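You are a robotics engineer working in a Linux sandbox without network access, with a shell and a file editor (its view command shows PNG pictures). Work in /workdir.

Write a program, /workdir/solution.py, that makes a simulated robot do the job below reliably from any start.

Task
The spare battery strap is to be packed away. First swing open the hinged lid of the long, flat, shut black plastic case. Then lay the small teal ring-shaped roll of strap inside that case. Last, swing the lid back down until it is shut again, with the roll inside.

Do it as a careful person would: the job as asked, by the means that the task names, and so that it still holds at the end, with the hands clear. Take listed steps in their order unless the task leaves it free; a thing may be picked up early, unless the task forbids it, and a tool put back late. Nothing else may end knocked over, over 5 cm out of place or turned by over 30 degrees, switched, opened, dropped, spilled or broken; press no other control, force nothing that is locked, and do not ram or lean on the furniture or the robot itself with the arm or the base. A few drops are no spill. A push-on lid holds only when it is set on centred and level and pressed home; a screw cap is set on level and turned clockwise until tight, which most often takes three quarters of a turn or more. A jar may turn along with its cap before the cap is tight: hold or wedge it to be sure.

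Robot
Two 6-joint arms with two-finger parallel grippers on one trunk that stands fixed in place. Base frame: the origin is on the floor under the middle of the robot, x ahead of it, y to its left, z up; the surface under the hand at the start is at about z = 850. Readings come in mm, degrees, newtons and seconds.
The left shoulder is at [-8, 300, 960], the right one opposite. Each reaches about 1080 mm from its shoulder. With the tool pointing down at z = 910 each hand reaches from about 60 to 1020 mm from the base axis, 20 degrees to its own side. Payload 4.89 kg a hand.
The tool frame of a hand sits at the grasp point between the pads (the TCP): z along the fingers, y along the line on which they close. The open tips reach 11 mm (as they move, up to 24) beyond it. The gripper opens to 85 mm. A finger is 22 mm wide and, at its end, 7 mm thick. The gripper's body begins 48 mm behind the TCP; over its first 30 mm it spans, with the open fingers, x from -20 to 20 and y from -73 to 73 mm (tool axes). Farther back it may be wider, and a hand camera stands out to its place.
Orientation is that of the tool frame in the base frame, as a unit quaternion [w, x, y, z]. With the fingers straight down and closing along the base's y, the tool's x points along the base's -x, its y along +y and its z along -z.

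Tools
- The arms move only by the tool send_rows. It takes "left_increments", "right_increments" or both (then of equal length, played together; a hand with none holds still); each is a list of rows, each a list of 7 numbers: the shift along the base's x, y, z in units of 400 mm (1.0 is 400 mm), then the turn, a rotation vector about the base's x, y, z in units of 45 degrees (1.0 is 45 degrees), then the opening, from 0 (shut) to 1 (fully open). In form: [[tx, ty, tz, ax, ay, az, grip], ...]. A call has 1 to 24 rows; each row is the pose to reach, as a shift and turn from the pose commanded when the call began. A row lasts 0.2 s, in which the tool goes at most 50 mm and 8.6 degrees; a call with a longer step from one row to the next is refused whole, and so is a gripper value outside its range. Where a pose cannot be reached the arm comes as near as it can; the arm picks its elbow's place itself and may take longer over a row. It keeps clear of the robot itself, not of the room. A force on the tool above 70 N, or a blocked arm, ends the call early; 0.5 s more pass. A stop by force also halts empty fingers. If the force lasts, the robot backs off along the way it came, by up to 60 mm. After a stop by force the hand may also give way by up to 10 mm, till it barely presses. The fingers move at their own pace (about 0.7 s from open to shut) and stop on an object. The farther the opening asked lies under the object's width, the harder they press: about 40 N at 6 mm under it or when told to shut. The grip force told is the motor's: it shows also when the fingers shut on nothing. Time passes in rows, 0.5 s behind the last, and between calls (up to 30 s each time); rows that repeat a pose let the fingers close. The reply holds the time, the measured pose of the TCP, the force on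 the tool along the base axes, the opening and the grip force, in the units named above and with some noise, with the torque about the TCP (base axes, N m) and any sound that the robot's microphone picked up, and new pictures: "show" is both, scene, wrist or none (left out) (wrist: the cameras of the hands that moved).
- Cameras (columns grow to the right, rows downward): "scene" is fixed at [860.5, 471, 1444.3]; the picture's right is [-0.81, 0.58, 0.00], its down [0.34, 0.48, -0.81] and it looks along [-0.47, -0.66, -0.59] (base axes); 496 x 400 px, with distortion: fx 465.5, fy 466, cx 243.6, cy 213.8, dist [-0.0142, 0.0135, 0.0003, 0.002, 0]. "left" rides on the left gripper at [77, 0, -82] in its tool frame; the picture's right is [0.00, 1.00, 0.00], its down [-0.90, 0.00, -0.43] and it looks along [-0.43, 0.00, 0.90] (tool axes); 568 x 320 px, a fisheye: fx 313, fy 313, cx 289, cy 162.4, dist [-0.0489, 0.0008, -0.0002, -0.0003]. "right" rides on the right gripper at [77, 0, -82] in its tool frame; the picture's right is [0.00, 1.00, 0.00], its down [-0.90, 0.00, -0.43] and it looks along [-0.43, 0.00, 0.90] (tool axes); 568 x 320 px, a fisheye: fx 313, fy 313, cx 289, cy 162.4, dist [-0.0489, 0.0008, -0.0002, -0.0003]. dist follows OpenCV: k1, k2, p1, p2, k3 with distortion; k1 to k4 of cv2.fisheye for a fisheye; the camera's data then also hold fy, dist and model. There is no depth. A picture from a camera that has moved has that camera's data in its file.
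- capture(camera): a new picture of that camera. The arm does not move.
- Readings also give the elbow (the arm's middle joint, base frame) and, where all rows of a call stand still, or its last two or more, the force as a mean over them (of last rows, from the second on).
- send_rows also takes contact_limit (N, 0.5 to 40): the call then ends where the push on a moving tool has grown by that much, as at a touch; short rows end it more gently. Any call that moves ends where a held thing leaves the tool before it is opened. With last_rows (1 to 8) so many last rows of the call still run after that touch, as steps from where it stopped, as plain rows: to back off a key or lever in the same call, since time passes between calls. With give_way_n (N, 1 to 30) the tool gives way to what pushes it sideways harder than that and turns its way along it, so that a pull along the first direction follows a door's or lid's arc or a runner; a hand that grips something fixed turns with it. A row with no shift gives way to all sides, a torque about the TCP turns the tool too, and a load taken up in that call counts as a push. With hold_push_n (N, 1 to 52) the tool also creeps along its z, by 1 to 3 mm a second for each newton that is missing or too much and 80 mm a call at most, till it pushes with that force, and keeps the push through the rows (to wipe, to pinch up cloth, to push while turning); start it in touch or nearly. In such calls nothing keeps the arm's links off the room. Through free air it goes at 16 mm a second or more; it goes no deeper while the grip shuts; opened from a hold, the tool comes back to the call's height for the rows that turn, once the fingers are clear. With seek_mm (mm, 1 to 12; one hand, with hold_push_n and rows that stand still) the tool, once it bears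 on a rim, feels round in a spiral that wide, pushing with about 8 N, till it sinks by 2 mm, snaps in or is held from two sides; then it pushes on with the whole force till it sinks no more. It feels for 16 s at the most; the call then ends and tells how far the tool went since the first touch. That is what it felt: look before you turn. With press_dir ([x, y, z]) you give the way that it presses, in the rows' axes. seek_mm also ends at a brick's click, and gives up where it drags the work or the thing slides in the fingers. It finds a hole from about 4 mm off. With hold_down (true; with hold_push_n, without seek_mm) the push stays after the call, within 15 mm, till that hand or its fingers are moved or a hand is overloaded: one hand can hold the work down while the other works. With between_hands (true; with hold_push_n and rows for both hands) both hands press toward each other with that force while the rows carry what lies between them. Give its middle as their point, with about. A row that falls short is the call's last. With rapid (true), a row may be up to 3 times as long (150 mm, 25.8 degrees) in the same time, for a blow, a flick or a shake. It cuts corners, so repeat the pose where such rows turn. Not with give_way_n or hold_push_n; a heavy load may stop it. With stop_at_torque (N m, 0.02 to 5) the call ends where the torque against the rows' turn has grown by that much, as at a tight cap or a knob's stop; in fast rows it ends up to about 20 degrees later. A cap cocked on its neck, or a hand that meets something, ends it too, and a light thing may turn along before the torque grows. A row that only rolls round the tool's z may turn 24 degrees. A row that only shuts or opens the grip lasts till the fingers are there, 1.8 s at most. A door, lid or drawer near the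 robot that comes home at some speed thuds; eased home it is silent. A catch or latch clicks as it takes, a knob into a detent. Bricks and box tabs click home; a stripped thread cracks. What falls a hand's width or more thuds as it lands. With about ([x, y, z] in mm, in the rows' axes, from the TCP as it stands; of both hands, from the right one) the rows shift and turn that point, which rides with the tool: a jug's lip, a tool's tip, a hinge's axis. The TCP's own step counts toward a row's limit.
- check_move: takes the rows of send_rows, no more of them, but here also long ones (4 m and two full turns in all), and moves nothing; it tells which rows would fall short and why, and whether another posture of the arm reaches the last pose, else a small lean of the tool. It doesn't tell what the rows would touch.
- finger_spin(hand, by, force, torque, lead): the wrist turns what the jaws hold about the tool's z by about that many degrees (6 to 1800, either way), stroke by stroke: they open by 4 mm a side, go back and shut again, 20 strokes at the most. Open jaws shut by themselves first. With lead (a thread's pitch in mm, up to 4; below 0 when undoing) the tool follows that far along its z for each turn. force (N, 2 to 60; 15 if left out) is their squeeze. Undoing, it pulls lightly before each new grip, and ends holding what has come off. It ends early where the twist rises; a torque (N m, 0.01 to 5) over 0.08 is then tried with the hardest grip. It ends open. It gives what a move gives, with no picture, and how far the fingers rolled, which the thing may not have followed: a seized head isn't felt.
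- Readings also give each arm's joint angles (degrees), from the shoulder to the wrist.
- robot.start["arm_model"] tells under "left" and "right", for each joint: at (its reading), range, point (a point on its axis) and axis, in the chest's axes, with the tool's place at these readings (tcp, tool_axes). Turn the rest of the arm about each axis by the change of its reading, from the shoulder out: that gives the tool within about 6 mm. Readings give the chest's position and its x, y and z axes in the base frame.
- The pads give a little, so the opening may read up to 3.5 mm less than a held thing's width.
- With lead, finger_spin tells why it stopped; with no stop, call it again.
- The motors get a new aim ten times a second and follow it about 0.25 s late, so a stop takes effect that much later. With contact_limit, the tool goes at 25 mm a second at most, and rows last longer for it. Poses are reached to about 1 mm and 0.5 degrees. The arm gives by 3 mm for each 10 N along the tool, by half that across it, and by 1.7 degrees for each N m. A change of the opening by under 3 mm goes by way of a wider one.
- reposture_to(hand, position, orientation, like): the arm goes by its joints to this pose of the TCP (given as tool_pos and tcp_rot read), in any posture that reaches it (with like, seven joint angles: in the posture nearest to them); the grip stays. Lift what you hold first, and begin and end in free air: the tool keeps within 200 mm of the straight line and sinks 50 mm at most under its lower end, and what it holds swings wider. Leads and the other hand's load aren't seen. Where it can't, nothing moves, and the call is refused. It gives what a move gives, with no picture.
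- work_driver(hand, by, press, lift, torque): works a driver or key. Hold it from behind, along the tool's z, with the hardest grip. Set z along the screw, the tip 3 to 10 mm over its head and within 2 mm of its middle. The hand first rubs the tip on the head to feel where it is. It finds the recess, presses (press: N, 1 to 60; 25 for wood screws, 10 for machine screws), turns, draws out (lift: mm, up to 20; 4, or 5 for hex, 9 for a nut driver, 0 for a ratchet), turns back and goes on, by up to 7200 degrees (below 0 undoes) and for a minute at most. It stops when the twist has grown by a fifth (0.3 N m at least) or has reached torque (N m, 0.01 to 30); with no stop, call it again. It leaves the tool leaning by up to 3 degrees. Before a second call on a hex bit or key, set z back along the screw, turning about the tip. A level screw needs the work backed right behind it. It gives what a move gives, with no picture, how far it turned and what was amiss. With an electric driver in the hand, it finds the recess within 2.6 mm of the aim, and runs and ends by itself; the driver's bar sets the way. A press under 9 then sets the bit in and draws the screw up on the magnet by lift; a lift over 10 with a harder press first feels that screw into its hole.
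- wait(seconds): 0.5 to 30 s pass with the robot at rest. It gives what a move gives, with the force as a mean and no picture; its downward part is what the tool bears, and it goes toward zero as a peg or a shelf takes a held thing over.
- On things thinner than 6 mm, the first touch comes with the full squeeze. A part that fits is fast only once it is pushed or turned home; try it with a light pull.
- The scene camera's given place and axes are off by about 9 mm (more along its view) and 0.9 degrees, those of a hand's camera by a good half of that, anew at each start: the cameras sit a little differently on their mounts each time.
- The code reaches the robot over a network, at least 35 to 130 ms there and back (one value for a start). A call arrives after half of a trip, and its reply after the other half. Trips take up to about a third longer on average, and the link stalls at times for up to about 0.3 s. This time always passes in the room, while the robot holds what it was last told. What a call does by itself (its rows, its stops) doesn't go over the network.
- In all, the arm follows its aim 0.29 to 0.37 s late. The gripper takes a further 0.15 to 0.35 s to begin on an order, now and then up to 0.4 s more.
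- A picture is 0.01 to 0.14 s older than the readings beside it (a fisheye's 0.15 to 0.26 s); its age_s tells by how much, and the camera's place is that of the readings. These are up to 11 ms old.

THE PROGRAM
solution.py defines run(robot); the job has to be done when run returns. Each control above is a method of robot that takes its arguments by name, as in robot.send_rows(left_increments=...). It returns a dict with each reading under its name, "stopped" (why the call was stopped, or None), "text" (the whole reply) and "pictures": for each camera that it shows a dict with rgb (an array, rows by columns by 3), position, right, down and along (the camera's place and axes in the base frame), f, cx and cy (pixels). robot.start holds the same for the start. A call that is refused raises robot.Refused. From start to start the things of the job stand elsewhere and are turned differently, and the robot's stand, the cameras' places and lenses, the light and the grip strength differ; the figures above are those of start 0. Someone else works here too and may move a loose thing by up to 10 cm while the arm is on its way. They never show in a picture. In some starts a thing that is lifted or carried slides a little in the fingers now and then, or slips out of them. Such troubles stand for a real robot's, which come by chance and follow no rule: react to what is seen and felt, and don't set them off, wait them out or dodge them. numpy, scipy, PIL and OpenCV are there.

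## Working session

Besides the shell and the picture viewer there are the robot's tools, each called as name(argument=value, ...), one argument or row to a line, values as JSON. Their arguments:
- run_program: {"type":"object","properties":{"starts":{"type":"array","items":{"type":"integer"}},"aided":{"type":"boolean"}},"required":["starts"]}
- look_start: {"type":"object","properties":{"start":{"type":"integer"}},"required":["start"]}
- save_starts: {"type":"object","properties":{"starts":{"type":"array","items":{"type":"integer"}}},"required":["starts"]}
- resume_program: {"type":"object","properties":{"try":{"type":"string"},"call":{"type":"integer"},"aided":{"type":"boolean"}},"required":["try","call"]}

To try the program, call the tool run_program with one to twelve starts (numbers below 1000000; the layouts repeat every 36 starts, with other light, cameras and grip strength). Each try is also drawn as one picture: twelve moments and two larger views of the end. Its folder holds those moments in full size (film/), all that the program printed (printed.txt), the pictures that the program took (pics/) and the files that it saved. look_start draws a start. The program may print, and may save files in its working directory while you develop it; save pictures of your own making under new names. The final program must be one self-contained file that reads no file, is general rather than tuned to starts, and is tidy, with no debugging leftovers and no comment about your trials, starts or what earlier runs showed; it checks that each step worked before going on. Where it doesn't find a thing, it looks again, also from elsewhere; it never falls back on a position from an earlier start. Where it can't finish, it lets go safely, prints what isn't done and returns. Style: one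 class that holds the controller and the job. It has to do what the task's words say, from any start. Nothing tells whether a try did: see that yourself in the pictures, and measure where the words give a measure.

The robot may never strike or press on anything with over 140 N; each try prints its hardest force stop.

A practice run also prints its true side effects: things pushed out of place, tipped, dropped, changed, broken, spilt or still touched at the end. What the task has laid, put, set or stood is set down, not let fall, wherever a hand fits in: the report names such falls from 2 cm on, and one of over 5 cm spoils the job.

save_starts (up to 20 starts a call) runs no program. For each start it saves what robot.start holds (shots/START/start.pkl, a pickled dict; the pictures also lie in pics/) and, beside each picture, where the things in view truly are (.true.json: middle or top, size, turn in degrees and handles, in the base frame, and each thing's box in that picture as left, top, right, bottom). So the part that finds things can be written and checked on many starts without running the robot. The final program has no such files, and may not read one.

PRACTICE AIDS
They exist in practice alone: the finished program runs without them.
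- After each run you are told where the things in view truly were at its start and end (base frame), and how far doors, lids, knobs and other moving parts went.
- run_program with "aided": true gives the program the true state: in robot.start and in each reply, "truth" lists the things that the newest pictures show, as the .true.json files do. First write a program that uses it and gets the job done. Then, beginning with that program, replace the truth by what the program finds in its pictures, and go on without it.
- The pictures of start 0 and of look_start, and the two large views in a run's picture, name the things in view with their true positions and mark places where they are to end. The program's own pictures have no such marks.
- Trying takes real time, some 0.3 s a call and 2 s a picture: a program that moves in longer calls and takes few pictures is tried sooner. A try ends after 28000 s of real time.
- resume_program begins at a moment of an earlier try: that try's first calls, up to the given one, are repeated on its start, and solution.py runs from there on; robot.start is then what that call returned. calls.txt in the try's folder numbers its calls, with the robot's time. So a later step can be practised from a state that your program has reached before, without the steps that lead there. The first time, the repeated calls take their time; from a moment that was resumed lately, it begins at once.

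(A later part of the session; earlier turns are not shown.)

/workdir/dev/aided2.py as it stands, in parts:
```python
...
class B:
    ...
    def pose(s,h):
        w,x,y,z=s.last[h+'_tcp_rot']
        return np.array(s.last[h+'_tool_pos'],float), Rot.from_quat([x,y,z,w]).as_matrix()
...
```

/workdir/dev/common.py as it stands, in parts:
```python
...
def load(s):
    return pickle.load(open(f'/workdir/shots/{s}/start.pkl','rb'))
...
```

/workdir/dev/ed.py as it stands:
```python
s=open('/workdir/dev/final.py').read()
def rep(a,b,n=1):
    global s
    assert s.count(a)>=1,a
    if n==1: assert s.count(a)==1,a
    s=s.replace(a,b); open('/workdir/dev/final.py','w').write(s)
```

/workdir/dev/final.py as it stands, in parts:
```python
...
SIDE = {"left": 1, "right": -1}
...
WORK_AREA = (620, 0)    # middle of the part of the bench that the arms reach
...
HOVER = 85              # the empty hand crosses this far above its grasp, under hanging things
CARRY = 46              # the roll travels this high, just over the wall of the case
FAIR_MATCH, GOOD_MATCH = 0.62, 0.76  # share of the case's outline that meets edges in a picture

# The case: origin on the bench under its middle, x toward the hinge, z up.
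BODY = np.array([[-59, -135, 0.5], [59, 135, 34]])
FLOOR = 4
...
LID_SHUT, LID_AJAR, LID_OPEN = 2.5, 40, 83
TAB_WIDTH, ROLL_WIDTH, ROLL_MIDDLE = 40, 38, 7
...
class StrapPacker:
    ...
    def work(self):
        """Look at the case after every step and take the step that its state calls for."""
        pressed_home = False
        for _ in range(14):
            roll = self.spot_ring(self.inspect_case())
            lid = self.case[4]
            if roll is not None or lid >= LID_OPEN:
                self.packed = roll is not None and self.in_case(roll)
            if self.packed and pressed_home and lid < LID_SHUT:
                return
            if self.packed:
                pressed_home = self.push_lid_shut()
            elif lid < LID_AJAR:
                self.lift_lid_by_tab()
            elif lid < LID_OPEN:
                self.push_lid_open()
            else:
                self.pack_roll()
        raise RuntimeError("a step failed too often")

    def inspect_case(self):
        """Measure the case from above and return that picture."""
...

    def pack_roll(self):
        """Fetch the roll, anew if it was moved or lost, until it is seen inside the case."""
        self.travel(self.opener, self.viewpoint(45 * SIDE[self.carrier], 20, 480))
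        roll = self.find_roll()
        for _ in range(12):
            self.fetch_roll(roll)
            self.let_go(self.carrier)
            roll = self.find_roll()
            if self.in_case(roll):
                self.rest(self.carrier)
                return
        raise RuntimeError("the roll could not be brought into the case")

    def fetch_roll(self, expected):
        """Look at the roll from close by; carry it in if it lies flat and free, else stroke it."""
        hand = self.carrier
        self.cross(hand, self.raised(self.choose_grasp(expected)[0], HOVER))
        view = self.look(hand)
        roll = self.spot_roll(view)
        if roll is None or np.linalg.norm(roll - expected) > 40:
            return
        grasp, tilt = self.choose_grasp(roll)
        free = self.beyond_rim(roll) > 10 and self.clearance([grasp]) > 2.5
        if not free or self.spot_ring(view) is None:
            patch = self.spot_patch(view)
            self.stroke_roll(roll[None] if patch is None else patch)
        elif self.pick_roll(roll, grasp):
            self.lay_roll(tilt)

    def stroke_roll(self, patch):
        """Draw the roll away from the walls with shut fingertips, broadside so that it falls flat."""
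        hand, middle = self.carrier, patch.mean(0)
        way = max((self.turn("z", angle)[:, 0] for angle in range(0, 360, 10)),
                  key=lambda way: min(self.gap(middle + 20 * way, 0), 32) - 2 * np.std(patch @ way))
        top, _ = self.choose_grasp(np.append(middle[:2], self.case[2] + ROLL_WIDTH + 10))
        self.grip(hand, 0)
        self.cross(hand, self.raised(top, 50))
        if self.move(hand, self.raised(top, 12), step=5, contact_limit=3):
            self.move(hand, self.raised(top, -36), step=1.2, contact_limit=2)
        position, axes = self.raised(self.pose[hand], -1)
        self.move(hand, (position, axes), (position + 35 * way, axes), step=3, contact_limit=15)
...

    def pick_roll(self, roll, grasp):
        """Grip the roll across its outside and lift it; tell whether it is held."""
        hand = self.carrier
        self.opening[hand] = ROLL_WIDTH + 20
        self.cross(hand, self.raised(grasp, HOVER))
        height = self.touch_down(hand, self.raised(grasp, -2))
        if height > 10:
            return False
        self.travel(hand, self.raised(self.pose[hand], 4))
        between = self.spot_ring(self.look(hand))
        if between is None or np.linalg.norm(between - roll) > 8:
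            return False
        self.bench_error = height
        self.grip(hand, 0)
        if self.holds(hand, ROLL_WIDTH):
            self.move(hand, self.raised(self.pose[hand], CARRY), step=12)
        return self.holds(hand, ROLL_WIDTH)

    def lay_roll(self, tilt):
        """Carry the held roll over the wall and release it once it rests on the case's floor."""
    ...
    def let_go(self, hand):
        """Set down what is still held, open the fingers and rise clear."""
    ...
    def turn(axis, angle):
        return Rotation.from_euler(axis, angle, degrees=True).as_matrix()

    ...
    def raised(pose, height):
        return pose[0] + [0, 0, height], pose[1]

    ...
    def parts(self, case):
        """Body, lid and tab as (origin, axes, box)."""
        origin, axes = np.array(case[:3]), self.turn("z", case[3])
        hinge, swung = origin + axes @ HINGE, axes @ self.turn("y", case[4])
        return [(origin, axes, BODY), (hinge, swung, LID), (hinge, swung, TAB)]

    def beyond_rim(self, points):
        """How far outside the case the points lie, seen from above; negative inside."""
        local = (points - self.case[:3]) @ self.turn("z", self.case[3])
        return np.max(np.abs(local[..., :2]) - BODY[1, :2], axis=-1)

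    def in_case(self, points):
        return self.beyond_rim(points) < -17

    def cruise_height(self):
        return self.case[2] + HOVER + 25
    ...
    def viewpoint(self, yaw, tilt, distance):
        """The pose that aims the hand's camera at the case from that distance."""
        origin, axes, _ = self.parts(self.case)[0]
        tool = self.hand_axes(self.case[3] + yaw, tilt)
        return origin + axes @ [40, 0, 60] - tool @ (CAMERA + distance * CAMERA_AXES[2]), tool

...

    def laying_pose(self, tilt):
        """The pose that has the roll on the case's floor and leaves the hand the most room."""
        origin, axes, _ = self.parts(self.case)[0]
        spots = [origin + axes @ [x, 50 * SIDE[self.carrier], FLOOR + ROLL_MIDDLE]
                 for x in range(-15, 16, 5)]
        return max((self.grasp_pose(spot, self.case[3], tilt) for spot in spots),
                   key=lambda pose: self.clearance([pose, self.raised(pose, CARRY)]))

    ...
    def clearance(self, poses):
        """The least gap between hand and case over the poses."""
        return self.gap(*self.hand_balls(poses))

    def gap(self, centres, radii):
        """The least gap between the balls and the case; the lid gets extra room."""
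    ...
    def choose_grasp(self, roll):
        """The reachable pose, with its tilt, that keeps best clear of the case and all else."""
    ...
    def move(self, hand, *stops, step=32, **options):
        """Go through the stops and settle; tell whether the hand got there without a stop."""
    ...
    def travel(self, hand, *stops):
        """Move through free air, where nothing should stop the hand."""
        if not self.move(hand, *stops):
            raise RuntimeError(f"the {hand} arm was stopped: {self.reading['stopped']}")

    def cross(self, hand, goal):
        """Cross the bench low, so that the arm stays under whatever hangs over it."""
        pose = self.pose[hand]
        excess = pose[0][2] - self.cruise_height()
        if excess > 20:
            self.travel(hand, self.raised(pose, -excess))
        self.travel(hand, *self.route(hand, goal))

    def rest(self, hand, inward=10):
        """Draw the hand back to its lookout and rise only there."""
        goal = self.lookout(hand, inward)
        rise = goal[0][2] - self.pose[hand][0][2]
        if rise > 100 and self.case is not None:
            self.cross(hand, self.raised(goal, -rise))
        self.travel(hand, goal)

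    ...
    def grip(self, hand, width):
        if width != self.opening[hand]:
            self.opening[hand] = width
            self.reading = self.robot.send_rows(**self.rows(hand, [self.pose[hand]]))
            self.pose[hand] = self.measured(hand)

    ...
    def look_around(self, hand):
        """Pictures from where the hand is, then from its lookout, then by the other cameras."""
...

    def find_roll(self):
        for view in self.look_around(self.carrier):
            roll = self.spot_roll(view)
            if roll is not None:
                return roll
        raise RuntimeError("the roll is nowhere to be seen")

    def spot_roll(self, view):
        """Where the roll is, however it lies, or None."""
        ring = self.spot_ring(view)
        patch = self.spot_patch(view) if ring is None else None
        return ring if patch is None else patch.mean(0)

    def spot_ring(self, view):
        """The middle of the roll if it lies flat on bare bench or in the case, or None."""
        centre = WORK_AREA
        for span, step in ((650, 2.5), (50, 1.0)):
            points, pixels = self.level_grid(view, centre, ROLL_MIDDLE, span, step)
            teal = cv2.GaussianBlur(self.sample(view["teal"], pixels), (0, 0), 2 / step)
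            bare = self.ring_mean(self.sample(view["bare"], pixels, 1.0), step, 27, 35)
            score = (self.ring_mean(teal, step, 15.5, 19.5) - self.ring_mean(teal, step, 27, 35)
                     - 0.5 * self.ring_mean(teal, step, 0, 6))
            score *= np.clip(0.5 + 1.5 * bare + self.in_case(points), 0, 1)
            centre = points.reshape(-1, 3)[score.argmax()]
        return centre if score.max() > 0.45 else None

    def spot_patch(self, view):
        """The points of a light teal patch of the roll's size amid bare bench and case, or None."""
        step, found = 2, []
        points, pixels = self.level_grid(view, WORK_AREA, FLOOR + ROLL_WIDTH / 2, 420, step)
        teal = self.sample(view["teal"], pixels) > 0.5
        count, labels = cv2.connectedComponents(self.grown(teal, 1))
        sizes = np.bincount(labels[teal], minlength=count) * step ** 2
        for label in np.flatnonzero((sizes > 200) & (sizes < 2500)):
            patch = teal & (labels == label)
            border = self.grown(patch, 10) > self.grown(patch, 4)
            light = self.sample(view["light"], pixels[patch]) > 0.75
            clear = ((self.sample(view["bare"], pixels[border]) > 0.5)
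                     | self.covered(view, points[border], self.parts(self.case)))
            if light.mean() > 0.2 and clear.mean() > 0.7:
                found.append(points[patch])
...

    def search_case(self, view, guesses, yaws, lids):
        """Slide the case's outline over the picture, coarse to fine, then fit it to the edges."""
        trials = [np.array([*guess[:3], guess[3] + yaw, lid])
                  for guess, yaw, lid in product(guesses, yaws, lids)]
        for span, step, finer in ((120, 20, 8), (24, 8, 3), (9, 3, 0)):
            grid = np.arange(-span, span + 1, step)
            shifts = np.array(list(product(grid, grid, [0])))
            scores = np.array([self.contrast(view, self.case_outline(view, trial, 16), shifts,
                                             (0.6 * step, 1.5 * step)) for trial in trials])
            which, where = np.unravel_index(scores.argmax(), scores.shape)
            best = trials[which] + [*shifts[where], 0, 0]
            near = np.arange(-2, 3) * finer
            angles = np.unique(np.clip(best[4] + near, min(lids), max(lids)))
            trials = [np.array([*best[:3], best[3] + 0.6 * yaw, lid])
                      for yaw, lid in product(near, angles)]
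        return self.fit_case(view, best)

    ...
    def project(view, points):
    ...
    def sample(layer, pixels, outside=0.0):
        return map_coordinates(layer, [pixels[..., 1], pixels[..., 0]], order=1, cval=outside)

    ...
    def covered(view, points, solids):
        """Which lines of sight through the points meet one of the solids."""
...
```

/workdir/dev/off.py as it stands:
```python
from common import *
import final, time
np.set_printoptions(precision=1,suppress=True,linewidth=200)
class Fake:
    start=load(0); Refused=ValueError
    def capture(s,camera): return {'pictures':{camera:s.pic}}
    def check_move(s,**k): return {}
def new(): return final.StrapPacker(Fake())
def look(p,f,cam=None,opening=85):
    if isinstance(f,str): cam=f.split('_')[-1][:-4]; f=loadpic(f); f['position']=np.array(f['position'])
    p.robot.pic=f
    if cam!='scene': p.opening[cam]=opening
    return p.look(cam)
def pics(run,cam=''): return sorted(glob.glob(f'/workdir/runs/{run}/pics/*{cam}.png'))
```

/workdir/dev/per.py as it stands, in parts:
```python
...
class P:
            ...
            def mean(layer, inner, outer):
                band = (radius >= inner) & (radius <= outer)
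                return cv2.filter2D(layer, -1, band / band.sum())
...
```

View /tmp/m.png

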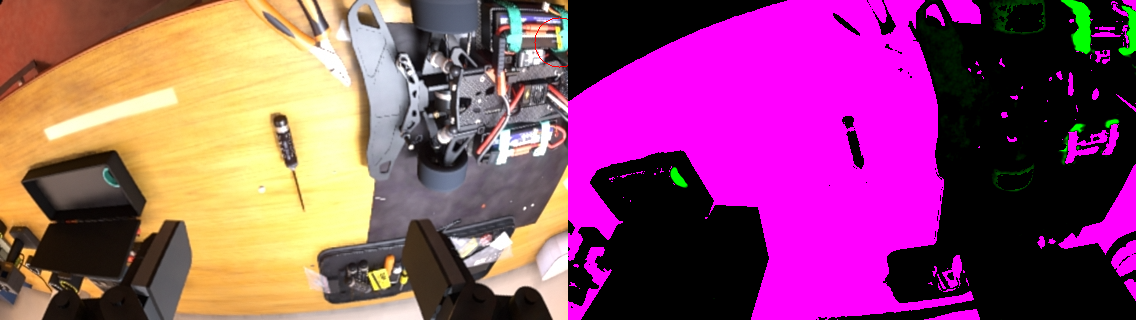

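```bash
cd /workdir/dev; cat > e5.py <<'EOF'
from ed import rep
import ed
def cut(a,b): s=ed.s; return s[s.index(a):s.index(b)]
rep('''            roll = self.spot_ring(self.inspect_case())
            lid = self.case[4]
            if roll is not None or lid >= LID_OPEN:
                self.packed = roll is not None and self.in_case(roll)
''','''            patch = self.spot_roll(self.inspect_case())
            lid = self.case[4]
            if patch is not None and self.beyond_rim(patch.mean(0)) > 0:
                self.packed = False
''')
rep(cut("    def pack_roll","    def pick_roll"), '''    def pack_roll(self):
        """Fetch the roll, anew if it was moved or lost, until it is seen flat in the case."""
        hand = self.carrier
        self.travel(self.opener, self.viewpoint(45 * SIDE[hand], 20, 480))
        for _ in range(16):
            place = self.find_roll()
            self.cross(hand, self.raised(self.pose_over(place), HOVER - ROLL_WIDTH))
            view = self.look(hand)
            roll, match = self.fit_ring(view, place)
            self.packed = match > LIES_FLAT and self.beyond_rim(roll) < -ROLL_WIDTH / 2
            if self.packed:
                self.rest(hand)
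                return
            grasp, tilt = self.choose_grasp(roll)
            if match < LIES_FLAT or self.beyond_rim(roll) < 10 or self.clearance([grasp]) < 2.5:
                self.stroke_roll(view, place)
            elif self.pick_roll(roll, grasp):
                self.lay_roll(tilt)
            self.let_go(hand)
        raise RuntimeError("the roll could not be brought into the case")

    def stroke_roll(self, view, place):
        """Draw a roll that stands, leans or is hemmed in out flat, with the shut fingertips."""
        hand, patch = self.carrier, self.spot_roll(view)
        if patch is None or np.linalg.norm(patch.mean(0) - place) > 50:
            return
        middle = patch.mean(0)
        ways = [self.turn("z", angle)[:, 0] for angle in range(0, 360, 10)]
        room = np.array([min(self.gap(middle + 30 * way, 0), 45) for way in ways])
        breadth = np.std(patch @ np.transpose(ways), axis=0)
        way = ways[np.argmax(room - 2.5 * breadth)]
        top = self.raised(self.pose_over(middle), self.bench_error)
        self.grip(hand, 0)
        self.cross(hand, self.raised(top, HOVER - ROLL_WIDTH))
        self.move(hand, self.raised(top, 16), step=5, contact_limit=3)
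        for _ in range(3):
            depth = self.pose[hand][0][2] - top[0][2] + 28
            touched = not self.move(hand, self.raised(self.pose[hand], -depth),
                                    step=1.2, contact_limit=2)
            position, axes = self.raised(self.pose[hand], -1 if touched else 0)
            self.move(hand, (position, axes), (position + 14 * way, axes), step=3, contact_limit=10)
        self.travel(hand, self.raised(self.pose[hand], 50))

''')
rep('''        between = self.spot_ring(self.look(hand))
        if between is None or np.linalg.norm(between - roll) > 8:''','''        between, match = self.fit_ring(self.look(hand), roll)
        if match < IN_SIGHT or np.linalg.norm(between - roll) > 8:''')
rep('''    def in_case(self, points):
        return self.beyond_rim(points) < -17

''','')
rep('''    def laying_pose''','''    def pose_over(self, place):
        """A clear pose with the fingertips where the top of a roll on edge would be."""
        return self.choose_grasp(np.append(place[:2], self.case[2] + ROLL_MIDDLE + ROLL_WIDTH))[0]

    def laying_pose''')
rep("that meets edges in a picture\n","that meets edges in a picture\nIN_SIGHT, LIES_FLAT = 0.45, 0.64     # how much the roll looks like a level ring\n")
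rep(cut("    def find_roll","    def search_case"),'''    def find_roll(self):
        for view in self.look_around(self.carrier):
            patch = self.spot_roll(view)
            if patch is not None:
                return patch.mean(0)
        raise RuntimeError("the roll is nowhere to be seen")

    def spot_roll(self, view):
        """The points of a light teal patch of the roll's size amid bare bench and case, or None."""
        step, found = 2, []
        points, pixels = self.level_grid(view, WORK_AREA, FLOOR + ROLL_WIDTH / 2, 440, step)
        teal = self.sample(view["teal"], pixels) > 0.5
        count, labels = cv2.connectedComponents(self.grown(teal, 1))
        sizes = np.bincount(labels[teal], minlength=count) * step ** 2
        self.dbg = []
        for label in np.flatnonzero((sizes > 250) & (sizes < 3200)):
            patch = teal & (labels == label)
            border = self.grown(patch, 10) > self.grown(patch, 4)
            light = self.sample(view["light"], pixels[patch]) > 0.75
            clear = ((self.sample(view["bare"], pixels[border]) > 0.5)
                     | self.covered(view, points[border], self.parts(self.case)[:1]))
            self.dbg.append((points[patch].mean(0), sizes[label], clear.mean(), light.mean()))
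            if light.mean() > 0.15 and clear.mean() > 0.6:
                found.append(points[patch])
        return max(found, key=len, default=None)

    def fit_ring(self, view, near):
        """Where near that place the picture is most like the roll lying flat, and how much."""
        points, pixels = self.level_grid(view, near, ROLL_MIDDLE, 90, 1)
        teal = cv2.GaussianBlur(self.sample(view["teal"], pixels), (0, 0), 2)
        radius = np.hypot(*np.mgrid[-35:36, -35:36])
        pattern = np.zeros(radius.shape)
        for inner, outer, weight in ((0, 6, -0.5), (15.5, 19.5, 1), (27, 35, -1)):
            band = (radius >= inner) & (radius <= outer)
            pattern[band] = weight / band.sum()
        match = cv2.filter2D(teal, -1, pattern)[35:-35, 35:-35]
        return points[35:-35, 35:-35].reshape(-1, 3)[match.argmax()], match.max()

    def level_grid(self, view, centre, height, span, step):
        """A grid of points at that height over the bench, and their pixels."""
        x, y = np.mgrid[-span:span + 1:step, -span:span + 1:step]
        points = np.dstack([centre[0] + x, centre[1] + y, np.full(x.shape, self.case[2] + height)])
        return points, self.project(view, points)

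    @staticmethod
    def grown(mask, cells):
        return cv2.dilate(np.uint8(mask), np.ones((2 * cells + 1,) * 2))

''')
EOF
python3 e5.py
cat > t_patch.py <<'EOF'
from off import *
import re,sys,os
out=[]
for run in sorted(os.listdir('/workdir/runs')):
    if run[:3] not in sys.argv[1:] or run=='015_start33': continue
    T=open(f'/workdir/runs/{run}/printed.txt').read()
    tc=[np.array(m.split(),float) for m in re.findall(r'track_case True \[(.*?)\]',T)]
    p=new(); p.case=tc[3].copy(); p.case[4]=91
    for f in pics(run)[:130]:
        j=json.load(open(f[:-3]+'json')); low=j['position'][2]<975
        v=look(p,f,opening=58 if low else 85); p.bench_views=[]
        r=p.spot_roll(v); ring=None
        if r is not None:
            ring=p.fit_ring(v,r.mean(0)); pts,px=p.level_grid(v,r.mean(0),23,45,1)
            ring=(*ring,cv2.remap(v['rgb'],np.float32(px[...,0]),np.float32(px[...,1]),cv2.INTER_LINEAR))
        out.append((f,p.case,v['eye'],p.dbg,ring))
pickle.dump(out,open('/tmp/patch_%s.pkl'%sys.argv[1],'wb'))
EOF
time (python3 t_patch.py 011 015 013 014 & python3 t_patch.py 012 016; wait)
cat > t_patch2.py <<'EOF'
import pickle,numpy as np,cv2,collections
np.set_printoptions(precision=0,suppress=True,linewidth=200)
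D=pickle.load(open('/tmp/patch_011.pkl','rb'))+pickle.load(open('/tmp/patch_012.pkl','rb'))
F=[];L=collections.OrderedDict();H=[]
for f,case,eye,P,ring in D:
    for c,a,cl,li in P:
        d=c[:2]-case[:2]
        if d[1]>390 or d[0]>420 or d[1]<-135 or (d[0]>70 and d[1]<150) or d[0]<-150: F.append((min(cl/.6,li/.15),f[14:],c,a,round(cl,2),round(li,2)))
    if 'left' in f and abs(eye[0]-308)<15 and abs(eye[1]-213)<15 and abs(eye[2]-1180)<15:
        L.setdefault(f[14:25],[(round(float(cl),2),round(float(li),2),int(a)) for c,a,cl,li in P if cl>.4 and 150<c[1]-case[1]<390])
    if ring and 'left' in f and 985<eye[2]<1070 and np.linalg.norm((eye-ring[0])[:2])<150: H.append((ring[1],ring[2],f))
print(len(D))
for t in sorted(F,key=lambda t:-t[0])[:14]: print(*t[1:])
print(*L.items(),sep='\n')
H.sort(key=lambda t:t[0]); print(len(H),np.percentile([h[0] for h in H],[0,10,25,50,75])*100)
H=[h for h in H if .36<h[0]<.78]; H=H[::max(1,len(H)//96+(len(H)%96>0))]
ims=[]
for s,im,f in H:
    im=im[...,::-1].copy(); cv2.putText(im,'%.2f'%s,(1,11),0,.42,(0,0,255),1); ims.append(im)
while len(ims)%16: ims.append(0*ims[0])
cv2.imwrite('/tmp/m.png',np.vstack([np.hstack(ims[i:i+16]) for i in range(0,len(ims),16)]))
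EOF
python3 t_patch2.py
```

```text
1284
011_start38/pics/000_scene.png [908. -31. 872.] 1084 1.0 0.63
011_start49/pics/000_scene.png [701. -33. 872.] 712 0.99 0.58
011_start55/pics/000_scene.png [564. 189. 870.] 784 0.99 0.61
011_start62/pics/001_left.png [775. 275. 870.] 712 0.98 0.69
011_start62/pics/000_left.png [776. 276. 870.] 668 0.98 0.7
011_start55/pics/008_right.png [549. 209. 870.] 760 0.97 0.55
011_start62/pics/038_left.png [788. 271. 870.] 620 0.96 0.6
011_start62/pics/000_right.png [785. 273. 870.] 640 0.95 0.81
011_start62/pics/007_right.png [781. 266. 870.] 828 0.95 0.69
011_start62/pics/003_right.png [785. 273. 870.] 620 0.95 0.78
011_start55/pics/007_right.png [549. 209. 870.] 772 0.93 0.56
011_start62/pics/020_right.png [781. 265. 870.] 1048 0.92 0.72
011_start62/pics/002_right.png [787. 277. 870.] 456 0.88 0.78
011_start62/pics/030_right.png [780. 266. 870.] 1068 0.87 0.7
('011_start38', [(1.0, 0.63, 1644)])
('011_start43', [(1.0, 0.78, 1584)])
('011_start45', [(1.0, 0.55, 1296)])
('011_start46', [(1.0, 0.62, 1052)])
('011_start49', [(0.63, 0.48, 1240)])
('011_start55', [])
('011_start56', [(1.0, 0.63, 1368)])
('011_start62', [])
('013_start37', [(1.0, 0.59, 952)])
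('014_start37', [])
('015_start21', [(1.0, 0.67, 792)])
('015_start23', [(1.0, 0.62, 944)])
('015_start28', [(1.0, 0.47, 1444)])
('012_start37', [(1.0, 0.6, 968)])
('012_start39', [(1.0, 0.5, 1464)])
('012_start40', [(1.0, 0.62, 1472)])
('012_start41', [(1.0, 0.65, 1440)])
('012_start44', [(1.0, 0.59, 1096)])
('012_start47', [(1.0, 0.69, 780)])
('012_start48', [(1.0, 0.72, 1080)])
('012_start50', [(0.99, 0.76, 1036)])
('012_start51', [(1.0, 0.76, 824)])
('012_start52', [(1.0, 0.62, 1024)])
('012_start53', [(1.0, 0.67, 984)])
('012_start54', [(1.0, 0.69, 1216)])
('016_start22', [(1.0, 0.56, 1472)])
('016_start24', [(1.0, 0.66, 1352)])
('016_start29', [(1.0, 0.62, 1024)])
('016_start34', [(1.0, 0.73, 924)])
363 [11. 36. 73. 83. 89.]
real	1m9.215s
user	1m55.306s
sys	0m13.521s
```

View /tmp/m.png

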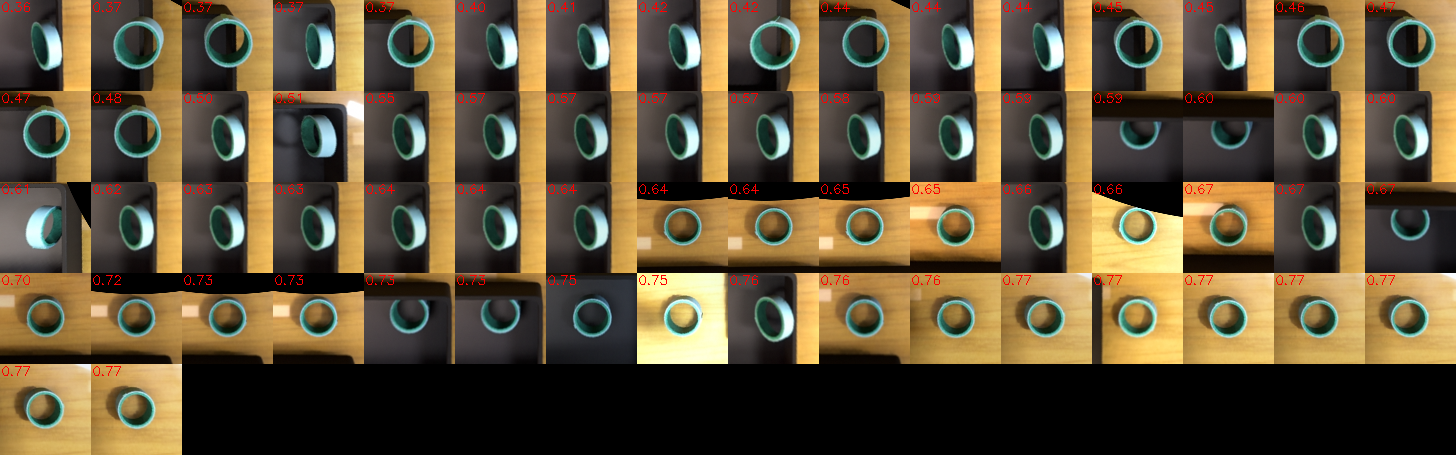

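```bash
cd /workdir/dev; cat > e6.py <<'EOF'
from ed import rep
import ed
def cut(a,b): s=ed.s; return s[s.index(a):s.index(b)]
rep(cut("    def fit_ring","    def level_grid"),'''    def fit_ring(self, view, near):
        """Where near that place the picture is most like the roll lying flat, and how much.

        Teal counts for the match on the roll's silhouette and against it off the silhouette.
        """
        points, pixels = self.level_grid(view, near, ROLL_MIDDLE, 80, 1)
        teal, cells = self.sample(view["teal"], pixels), np.dstack(np.mgrid[-35:36, -35:36])
        for _ in range(2):
            slope = (near - view["eye"])[:2] / (near - view["eye"])[2]
            off = np.min([np.abs(np.linalg.norm(cells - height * slope, axis=2) - STRAP_RADIUS)
                          for height in np.linspace(-0.5, 0.5, 13) * ROLL_HEIGHT], axis=0)
            match = cv2.filter2D(teal, -1, ((off < 1.5) - 2 * (off > 3.5)) / np.sum(off < 1.5))
            near = points.reshape(-1, 3)[match.argmax()]
        return near, match.max()

''')
rep("TAB_WIDTH, ROLL_WIDTH, ROLL_MIDDLE = 40, 38, 7\n","TAB_WIDTH = 40\nROLL_WIDTH, ROLL_HEIGHT, ROLL_MIDDLE, STRAP_RADIUS = 38, 12, 7, 17.5\n")
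EOF
python3 e6.py; (python3 t_patch.py 011 015 013 014 & python3 t_patch.py 012 016; wait)
sed -i 's/d\[1\]>390/d[1]>445/; s/d\[0\]>70 and d\[1\]<150/d[0]>70 and d[1]<135/; s/^print(\*L.items.*//; s/\.36<h\[0\]<\.78/.2<h[0]<.85/' t_patch2.py
cat >> t_patch2.py <<'EOF'
LL=sorted((round(float(r[1]),2),f[14:]) for f,c,e,P,r in D if r and 'left' in f and e[2]<985); print(len(LL),LL[:12])
EOF
python3 t_patch2.py
```

```text
1284
011_start62/pics/001_left.png [775. 275. 870.] 712 0.98 0.69
011_start62/pics/000_left.png [776. 276. 870.] 668 0.98 0.7
011_start62/pics/038_left.png [788. 271. 870.] 620 0.96 0.6
011_start62/pics/000_right.png [785. 273. 870.] 640 0.95 0.81
011_start62/pics/003_right.png [785. 273. 870.] 620 0.95 0.78
011_start62/pics/002_right.png [787. 277. 870.] 456 0.88 0.78
011_start55/pics/042_left.png [550. 220. 870.] 720 0.83 0.5
011_start46/pics/009_right.png [937. 422. 870.] 468 0.69 0.55
016_start24/pics/010_right.png [937. 423. 870.] 488 0.64 0.44
015_start23/pics/185_left.png [904. 410. 871.] 436 0.6 0.93
012_start50/pics/010_right.png [943. 424. 870.] 464 0.59 0.73
011_start62/pics/033_left.png [766. 275. 870.] 1004 0.58 0.69
011_start55/pics/003_left.png [543. 220. 870.] 900 0.57 0.69
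011_start38/pics/000_scene.png [ 983. -306.  872.] 3020 0.61 0.14
361 [ 0.  0. 22. 73. 78.]
99 [(0.3, '015_start23/pics/098_left.png'), (0.33, '015_start21/pics/396_left.png'), (0.33, '015_start21/pics/410_left.png'), (0.33, '015_start21/pics/460_left.png'), (0.33, '016_start29/pics/231_left.png'), (0.34, '015_start21/pics/240_left.png'), (0.34, '015_start21/pics/253_left.png'), (0.34, '015_start21/pics/473_left.png'), (0.34, '015_start23/pics/235_left.png'), (0.35, '015_start21/pics/267_left.png'), (0.35, '015_start21/pics/305_left.png'), (0.35, '015_start21/pics/318_left.png')]
```

View /tmp/m.png

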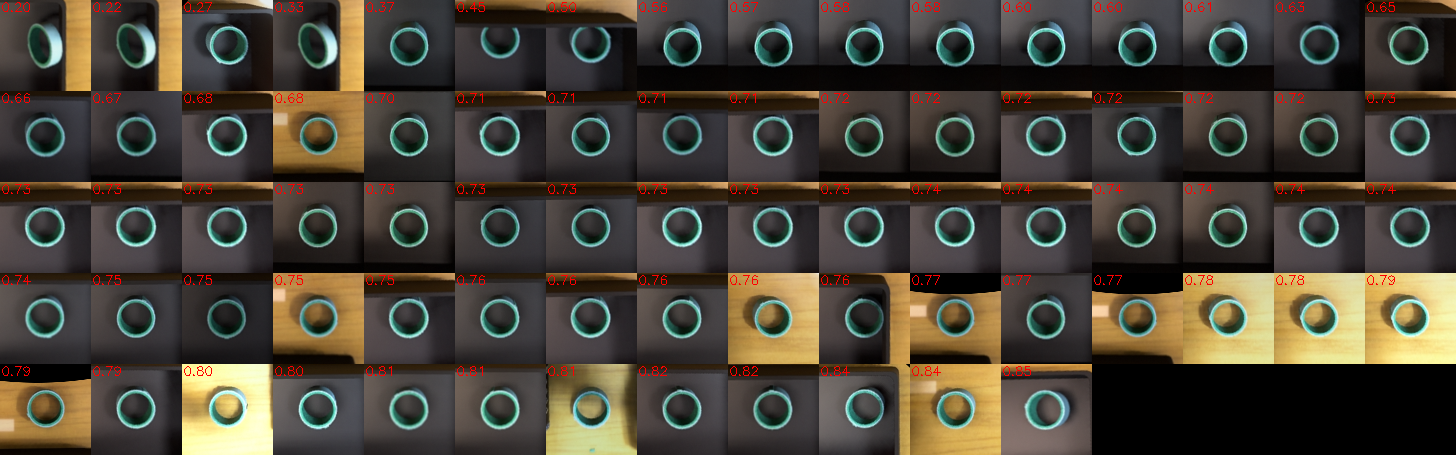

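```bash
cd /workdir/dev; cat > e7.py <<'EOF'
from ed import rep
rep('''        points, pixels = self.level_grid(view, near, ROLL_MIDDLE, 80, 1)
''','''        ground = FLOOR + self.bench_error if self.beyond_rim(near) < 0 else 0
        points, pixels = self.level_grid(view, near, ground + ROLL_MIDDLE, 80, 1)
''')
rep("clear.mean() > 0.6:","clear.mean() > 0.75:")
rep("IN_SIGHT, LIES_FLAT = 0.45, 0.64 ","IN_SIGHT, LIES_FLAT = 0.25, 0.45 ")
EOF
python3 e7.py; sed -i "s/p.case\[4\]=91$/p.case[4]=91; p.bench_error=848.5-p.case[2]/" t_patch.py; (python3 t_patch.py 011 015 013 014 & python3 t_patch.py 012 016; wait)
sed -i 's/\.2<h\[0\]<\.85/.15<h[0]<.74/' t_patch2.py
cat >> t_patch2.py <<'EOF'
print('real last looks',[x for x in LL if x[1][:3] in('011','012','013','014')][:5])
for name,sel in (('hover',lambda f,e:'left' in f and 985<e[2]<1070),('overview',lambda f,e:'right' in f and 1165<e[2]<1200)):
    X=[(round(float(cl),2),round(float(li),2),int(a),f[14:]) for f,case,e,P,r in D if sel(f,e) for c,a,cl,li in P if (np.linalg.norm((c-e)[:2])<130 if name=='hover' else np.all(np.abs(c-case[:3])[:2]<[59,135]))]
    print(name,len(X),'clear',sorted(X)[:8],'\n light',sorted(X,key=lambda x:x[1])[:8])
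EOF
python3 t_patch2.py | tail -n +9
```

```text
011_start46/pics/009_right.png [937. 422. 870.] 468 0.69 0.55
016_start24/pics/010_right.png [937. 423. 870.] 488 0.64 0.44
015_start23/pics/185_left.png [904. 410. 871.] 436 0.6 0.93
012_start50/pics/010_right.png [943. 424. 870.] 464 0.59 0.73
011_start62/pics/033_left.png [766. 275. 870.] 1004 0.58 0.69
011_start55/pics/003_left.png [543. 220. 870.] 900 0.57 0.69
011_start38/pics/000_scene.png [ 983. -306.  872.] 3020 0.61 0.14
353 [ 0.  0. 14. 80. 87.]
75 [(0.48, '015_start28/pics/234_left.png'), (0.49, '015_start23/pics/163_left.png'), (0.5, '015_start21/pics/396_left.png'), (0.5, '015_start23/pics/098_left.png'), (0.51, '015_start21/pics/240_left.png'), (0.51, '015_start21/pics/253_left.png'), (0.52, '015_start21/pics/410_left.png'), (0.52, '015_start21/pics/473_left.png'), (0.52, '015_start23/pics/138_left.png'), (0.53, '015_start21/pics/460_left.png'), (0.53, '016_start29/pics/186_left.png'), (0.54, '015_start21/pics/318_left.png')]
real last looks [(0.8, '012_start53/pics/049_left.png'), (0.84, '014_start37/pics/115_left.png')]
hover 363 clear [(0.67, 0.69, 432, '012_start53/pics/052_left.png'), (0.7, 0.54, 756, '011_start43/pics/082_left.png'), (0.71, 0.63, 504, '016_start29/pics/172_left.png'), (0.71, 0.63, 504, '016_start29/pics/173_left.png'), (0.71, 0.63, 504, '016_start29/pics/175_left.png'), (0.72, 0.72, 428, '015_start28/pics/412_left.png'), (0.72, 0.73, 428, '015_start28/pics/409_left.png'), (0.72, 0.73, 428, '015_start28/pics/410_left.png')] 
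 light [(1.0, 0.14, 1008, '016_start29/pics/115_left.png'), (0.99, 0.16, 804, '016_start22/pics/283_left.png'), (1.0, 0.18, 856, '016_start29/pics/119_left.png'), (1.0, 0.2, 748, '016_start29/pics/056_left.png'), (1.0, 0.2, 680, '016_start29/pics/311_left.png'), (1.0, 0.21, 740, '016_start29/pics/055_left.png'), (1.0, 0.21, 668, '016_start29/pics/312_left.png'), (1.0, 0.26, 1044, '016_start34/pics/288_left.png')]
overview 84 clear [(0.94, 0.32, 1040, '016_start22/pics/119_right.png'), (0.96, 0.23, 1080, '016_start29/pics/062_right.png'), (0.96, 0.33, 1092, '015_start21/pics/485_right.png'), (0.96, 0.34, 1088, '015_start21/pics/482_right.png'), (0.97, 0.31, 1028, '015_start28/pics/387_right.png'), (0.97, 0.31, 1048, '016_start29/pics/404_right.png'), (0.97, 0.32, 1076, '015_start21/pics/290_right.png'), (0.98, 0.32, 1056, '015_start21/pics/418_right.png')] 
 light [(1.0, 0.14, 1164, '016_start22/pics/268_right.png'), (1.0, 0.17, 1236, '015_start28/pics/504_right.png'), (1.0, 0.18, 1248, '015_start28/pics/507_right.png'), (1.0, 0.21, 1116, '016_start34/pics/367_right.png'), (1.0, 0.22, 1464, '016_start24/pics/267_right.png'), (1.0, 0.22, 1480, '016_start24/pics/381_right.png'), (0.99, 0.22, 1480, '016_start24/pics/614_right.png'), (0.99, 0.22, 1476, '016_start24/pics/637_right.png')]
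```

View /tmp/m.png

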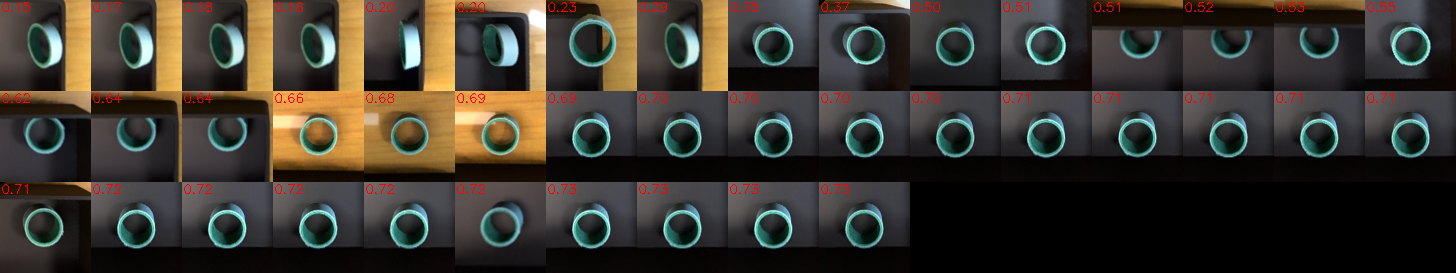

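```bash
cd /workdir/dev; cat > t.py <<'EOF'
from off import *
D=pickle.load(open('/tmp/patch_011.pkl','rb'))+pickle.load(open('/tmp/patch_012.pkl','rb'))
o=[];LL=[];G={}
for i,(f,case,eye,P,ring) in enumerate(D):
    p=new(); p.case=case; p.bench_error=848.5-case[2]
    if ring and 'left' in f and 985<eye[2]<1070 and np.linalg.norm((eye-ring[0])[:2])<150 and p.beyond_rim(ring[0])<-25:
        v=look(p,f,opening=84)
        if .33<ring[1]<.505: o.append(np.hstack([v['rgb'][...,::-1],np.uint8(np.dstack([v['teal']]*3)*255)])); print(f,ring[1])
        pts,px=p.level_grid(v,case[:3]+[0,0,0],4,25,2); c=np.array([p.sample(np.float32(v['rgb'][...,k]),px).mean() for k in range(3)]); G[f[14:25]]=round(float((c[1]-c[0])/(c[1]+c[0]+20)),3)
    if 'left' in f and eye[2]<985 and f[14:17] in('011','012','013','014') and D[i-1][4]:
        v=look(p,f,opening=58); v['eye']=eye; r,m=p.fit_ring(v,D[i-1][4][0]); LL.append((round(float(m),2),round(float(np.linalg.norm(r-D[i-1][4][0])),1)))
print(sorted(LL)); print(sorted(G.values()))
cv2.imwrite('/tmp/m.png',np.vstack(o[:3]))
EOF
python3 t.py
```

```text
/workdir/runs/011_start38/pics/122_left.png 0.5021782
/workdir/runs/016_start34/pics/288_left.png 0.3720135
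/workdir/runs/016_start34/pics/321_left.png 0.35399765
[(0.38, 59.5), (0.6, 56.0), (0.63, 1.0), (0.7, 2.0), (0.73, 1.0), (0.74, 2.0), (0.75, 2.2), (0.75, 3.2), (0.76, 4.0), (0.77, 2.2), (0.78, 2.0), (0.79, 1.0), (0.81, 2.0), (0.81, 3.0), (0.81, 3.0), (0.82, 2.2), (0.83, 3.0), (0.84, 3.0), (0.85, 4.1), (0.86, 1.0), (0.86, 2.2), (0.87, 2.0), (0.87, 2.2), (0.87, 3.0), (0.89, 1.0), (0.9, 1.4)]
[-0.083, -0.071, -0.064, -0.064, -0.057, -0.056, -0.056, -0.055, -0.051, -0.051, -0.049, -0.047, -0.046, -0.045, -0.042, -0.041, -0.037, -0.037, -0.036, -0.036, -0.03, -0.029, -0.027, -0.021, -0.017, -0.014, -0.009]
```

View /tmp/m.png

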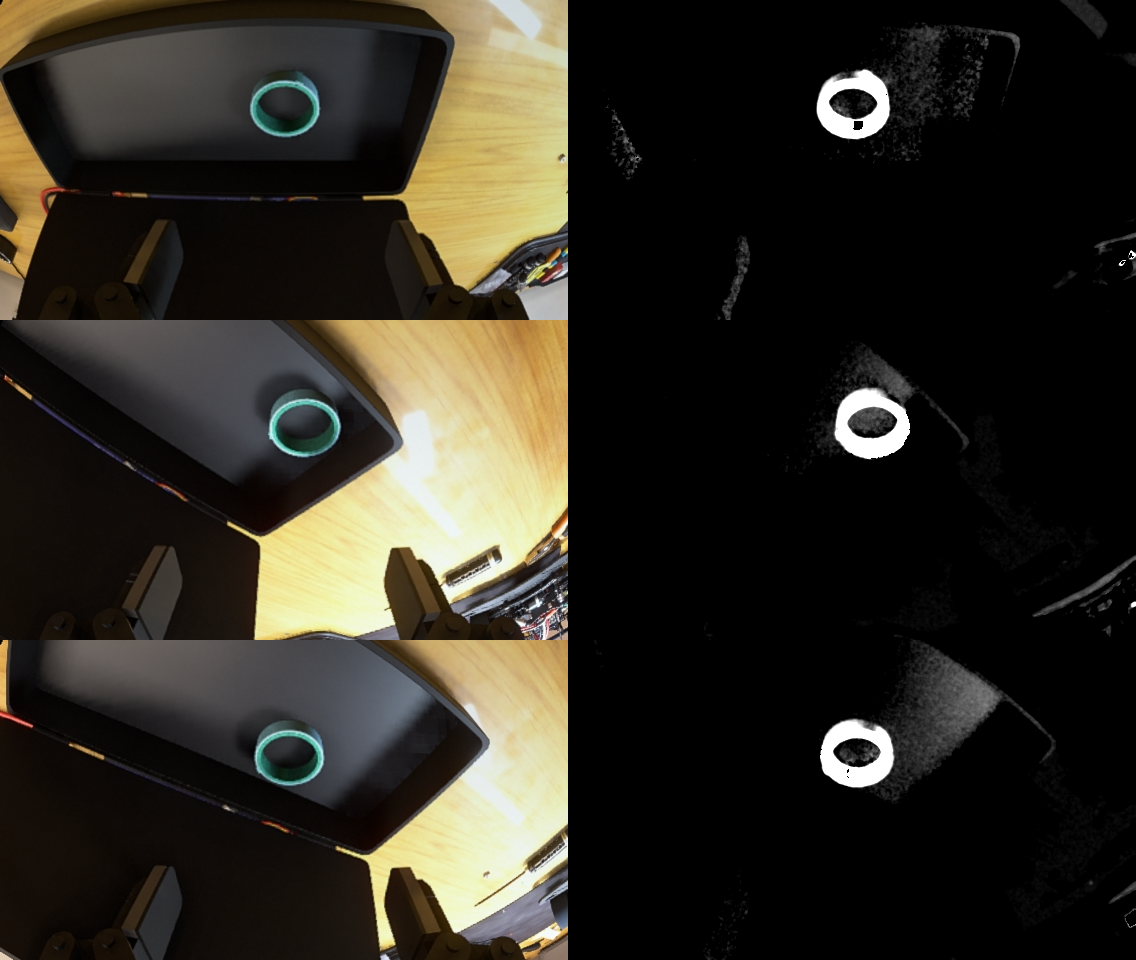

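```bash
cd /workdir/dev; cat > t.py <<'EOF'
from off import *
D=pickle.load(open('/tmp/patch_011.pkl','rb'))+pickle.load(open('/tmp/patch_012.pkl','rb'))
G={};R={}
V={'r.05':lambda r,g:(g-r)/(g+r+20)>.05,'r.075':lambda r,g:(g-r)/(g+r+20)>.075,'a10':lambda r,g:g-r>10,'a13':lambda r,g:g-r>13,'m':lambda r,g:g>1.04*r+9,'a16':lambda r,g:g-r>16}
for i,(f,case,eye,P,ring) in enumerate(D):
    p=new(); p.case=case; p.bench_error=848.5-case[2]
    if not ring or 'scene' in f: continue
    hov='left' in f and 985<eye[2]<1070 and np.linalg.norm((eye-ring[0])[:2])<150
    ins=p.beyond_rim(ring[0])<0
    far='left' in f and eye[2]>1150 and not ins and ring[1]>.3
    if not(hov or ins or far): continue
    v=look(p,f,opening=84); v['eye']=eye; r,g,b=cv2.split(cv2.GaussianBlur(np.float32(v['rgb']),(0,0),.6))
    if ins:
        pts,px=p.level_grid(v,case[:3],4,120,2); m=(p.beyond_rim(pts)<-10)&(np.linalg.norm((pts-ring[0])[...,:2],axis=2)>50)
        G[f[14:25]]=max(G.get(f[14:25],-99),round(float(np.percentile(p.sample(g-r,px[m],-20),99)),1))
    if hov or far:
        kind='far' if far else 'notflat' if ring[1]<.33 else 'flat_in' if ins else 'flat_out'
        for k,fn in V.items():
            v['teal']=np.float32(fn(r,g)&(b>.55*g)&(b<1.25*g))
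            if far: q=p.spot_roll(v); x=0 if q is None else len(q)*.04
            else: x=p.fit_ring(v,ring[0])[1]
            R.setdefault((kind,k),[]).append(x)
print(sorted(G.values()))
for k in sorted(R): print(k,len(R[k]),np.percentile(R[k],[0,2,10,50,90,98,100])*100)
EOF
python3 t.py
```

```text
[-1.3, -1.1, -1.1, -0.7, -0.7, -0.5, -0.5, -0.5, -0.1, 0.0, 0.1, 0.5, 0.6, 0.9, 1.0, 1.1, 1.1, 1.9, 2.1, 2.1, 2.6, 4.0, 37.4, 39.4, 41.8, 44.4, 47.7, 49.8, 68.4]
('far', 'a10') 93 [ 592.   699.2  744.8 1068.  1584.  1793.3 1804. ]
('far', 'a13') 93 [ 528.   661.3  704.8 1012.  1527.2 1732.6 1744. ]
('far', 'a16') 93 [ 444.   609.4  664.   956.  1466.4 1704.6 1720. ]
('far', 'm') 93 [ 544.   607.5  681.6  980.  1494.4 1716.6 1728. ]
('far', 'r.05') 93 [ 540.   551.4  633.6  956.  1474.4 1678.6 1708. ]
('far', 'r.075') 93 [ 316.   326.7  449.6  784.  1284.  1536.6 1540. ]
('flat_in', 'a10') 186 [54.4 67.9 78.9 84.9 88.2 90.3 98.8]
('flat_in', 'a13') 186 [53.4 66.6 77.9 83.4 87.9 89.4 98.9]
('flat_in', 'a16') 186 [52.2 64.5 75.7 80.4 86.4 88.6 98.9]
('flat_in', 'm') 186 [54.6 68.1 78.9 84.9 88.6 90.6 99.2]
('flat_in', 'r.05') 186 [52.1 66.1 79.2 86.  90.  92.1 99.3]
('flat_in', 'r.075') 186 [55.2 68.1 78.9 86.1 90.6 92.8 99.3]
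('flat_out', 'a10') 69 [69.  70.  75.6 89.5 94.1 95.  95.5]
('flat_out', 'a13') 69 [67.6 69.  73.5 87.9 93.4 94.3 95.1]
('flat_out', 'a16') 69 [66.1 67.8 71.7 86.3 92.3 93.5 94.1]
('flat_out', 'm') 69 [67.6 68.7 73.7 88.1 93.2 94.2 95. ]
('flat_out', 'r.05') 69 [67.7 69.4 77.  89.  93.2 94.7 94.9]
('flat_out', 'r.075') 69 [62.1 64.6 71.6 84.7 90.9 92.9 93.3]
('notflat', 'a10') 98 [ 0.   0.   0.   0.  28.4 31.6 37.4]
('notflat', 'a13') 98 [ 0.   0.   0.   0.  31.8 34.1 35.3]
('notflat', 'a16') 98 [ 0.   0.   0.   0.  35.3 37.3 38.1]
('notflat', 'm') 98 [ 0.   0.   0.   0.  28.6 31.9 32.4]
('notflat', 'r.05') 98 [ 0.   0.   0.   0.  14.8 19.1 25.2]
('notflat', 'r.075') 98 [ 0.   0.   0.   0.  15.1 22.6 30.7]
```

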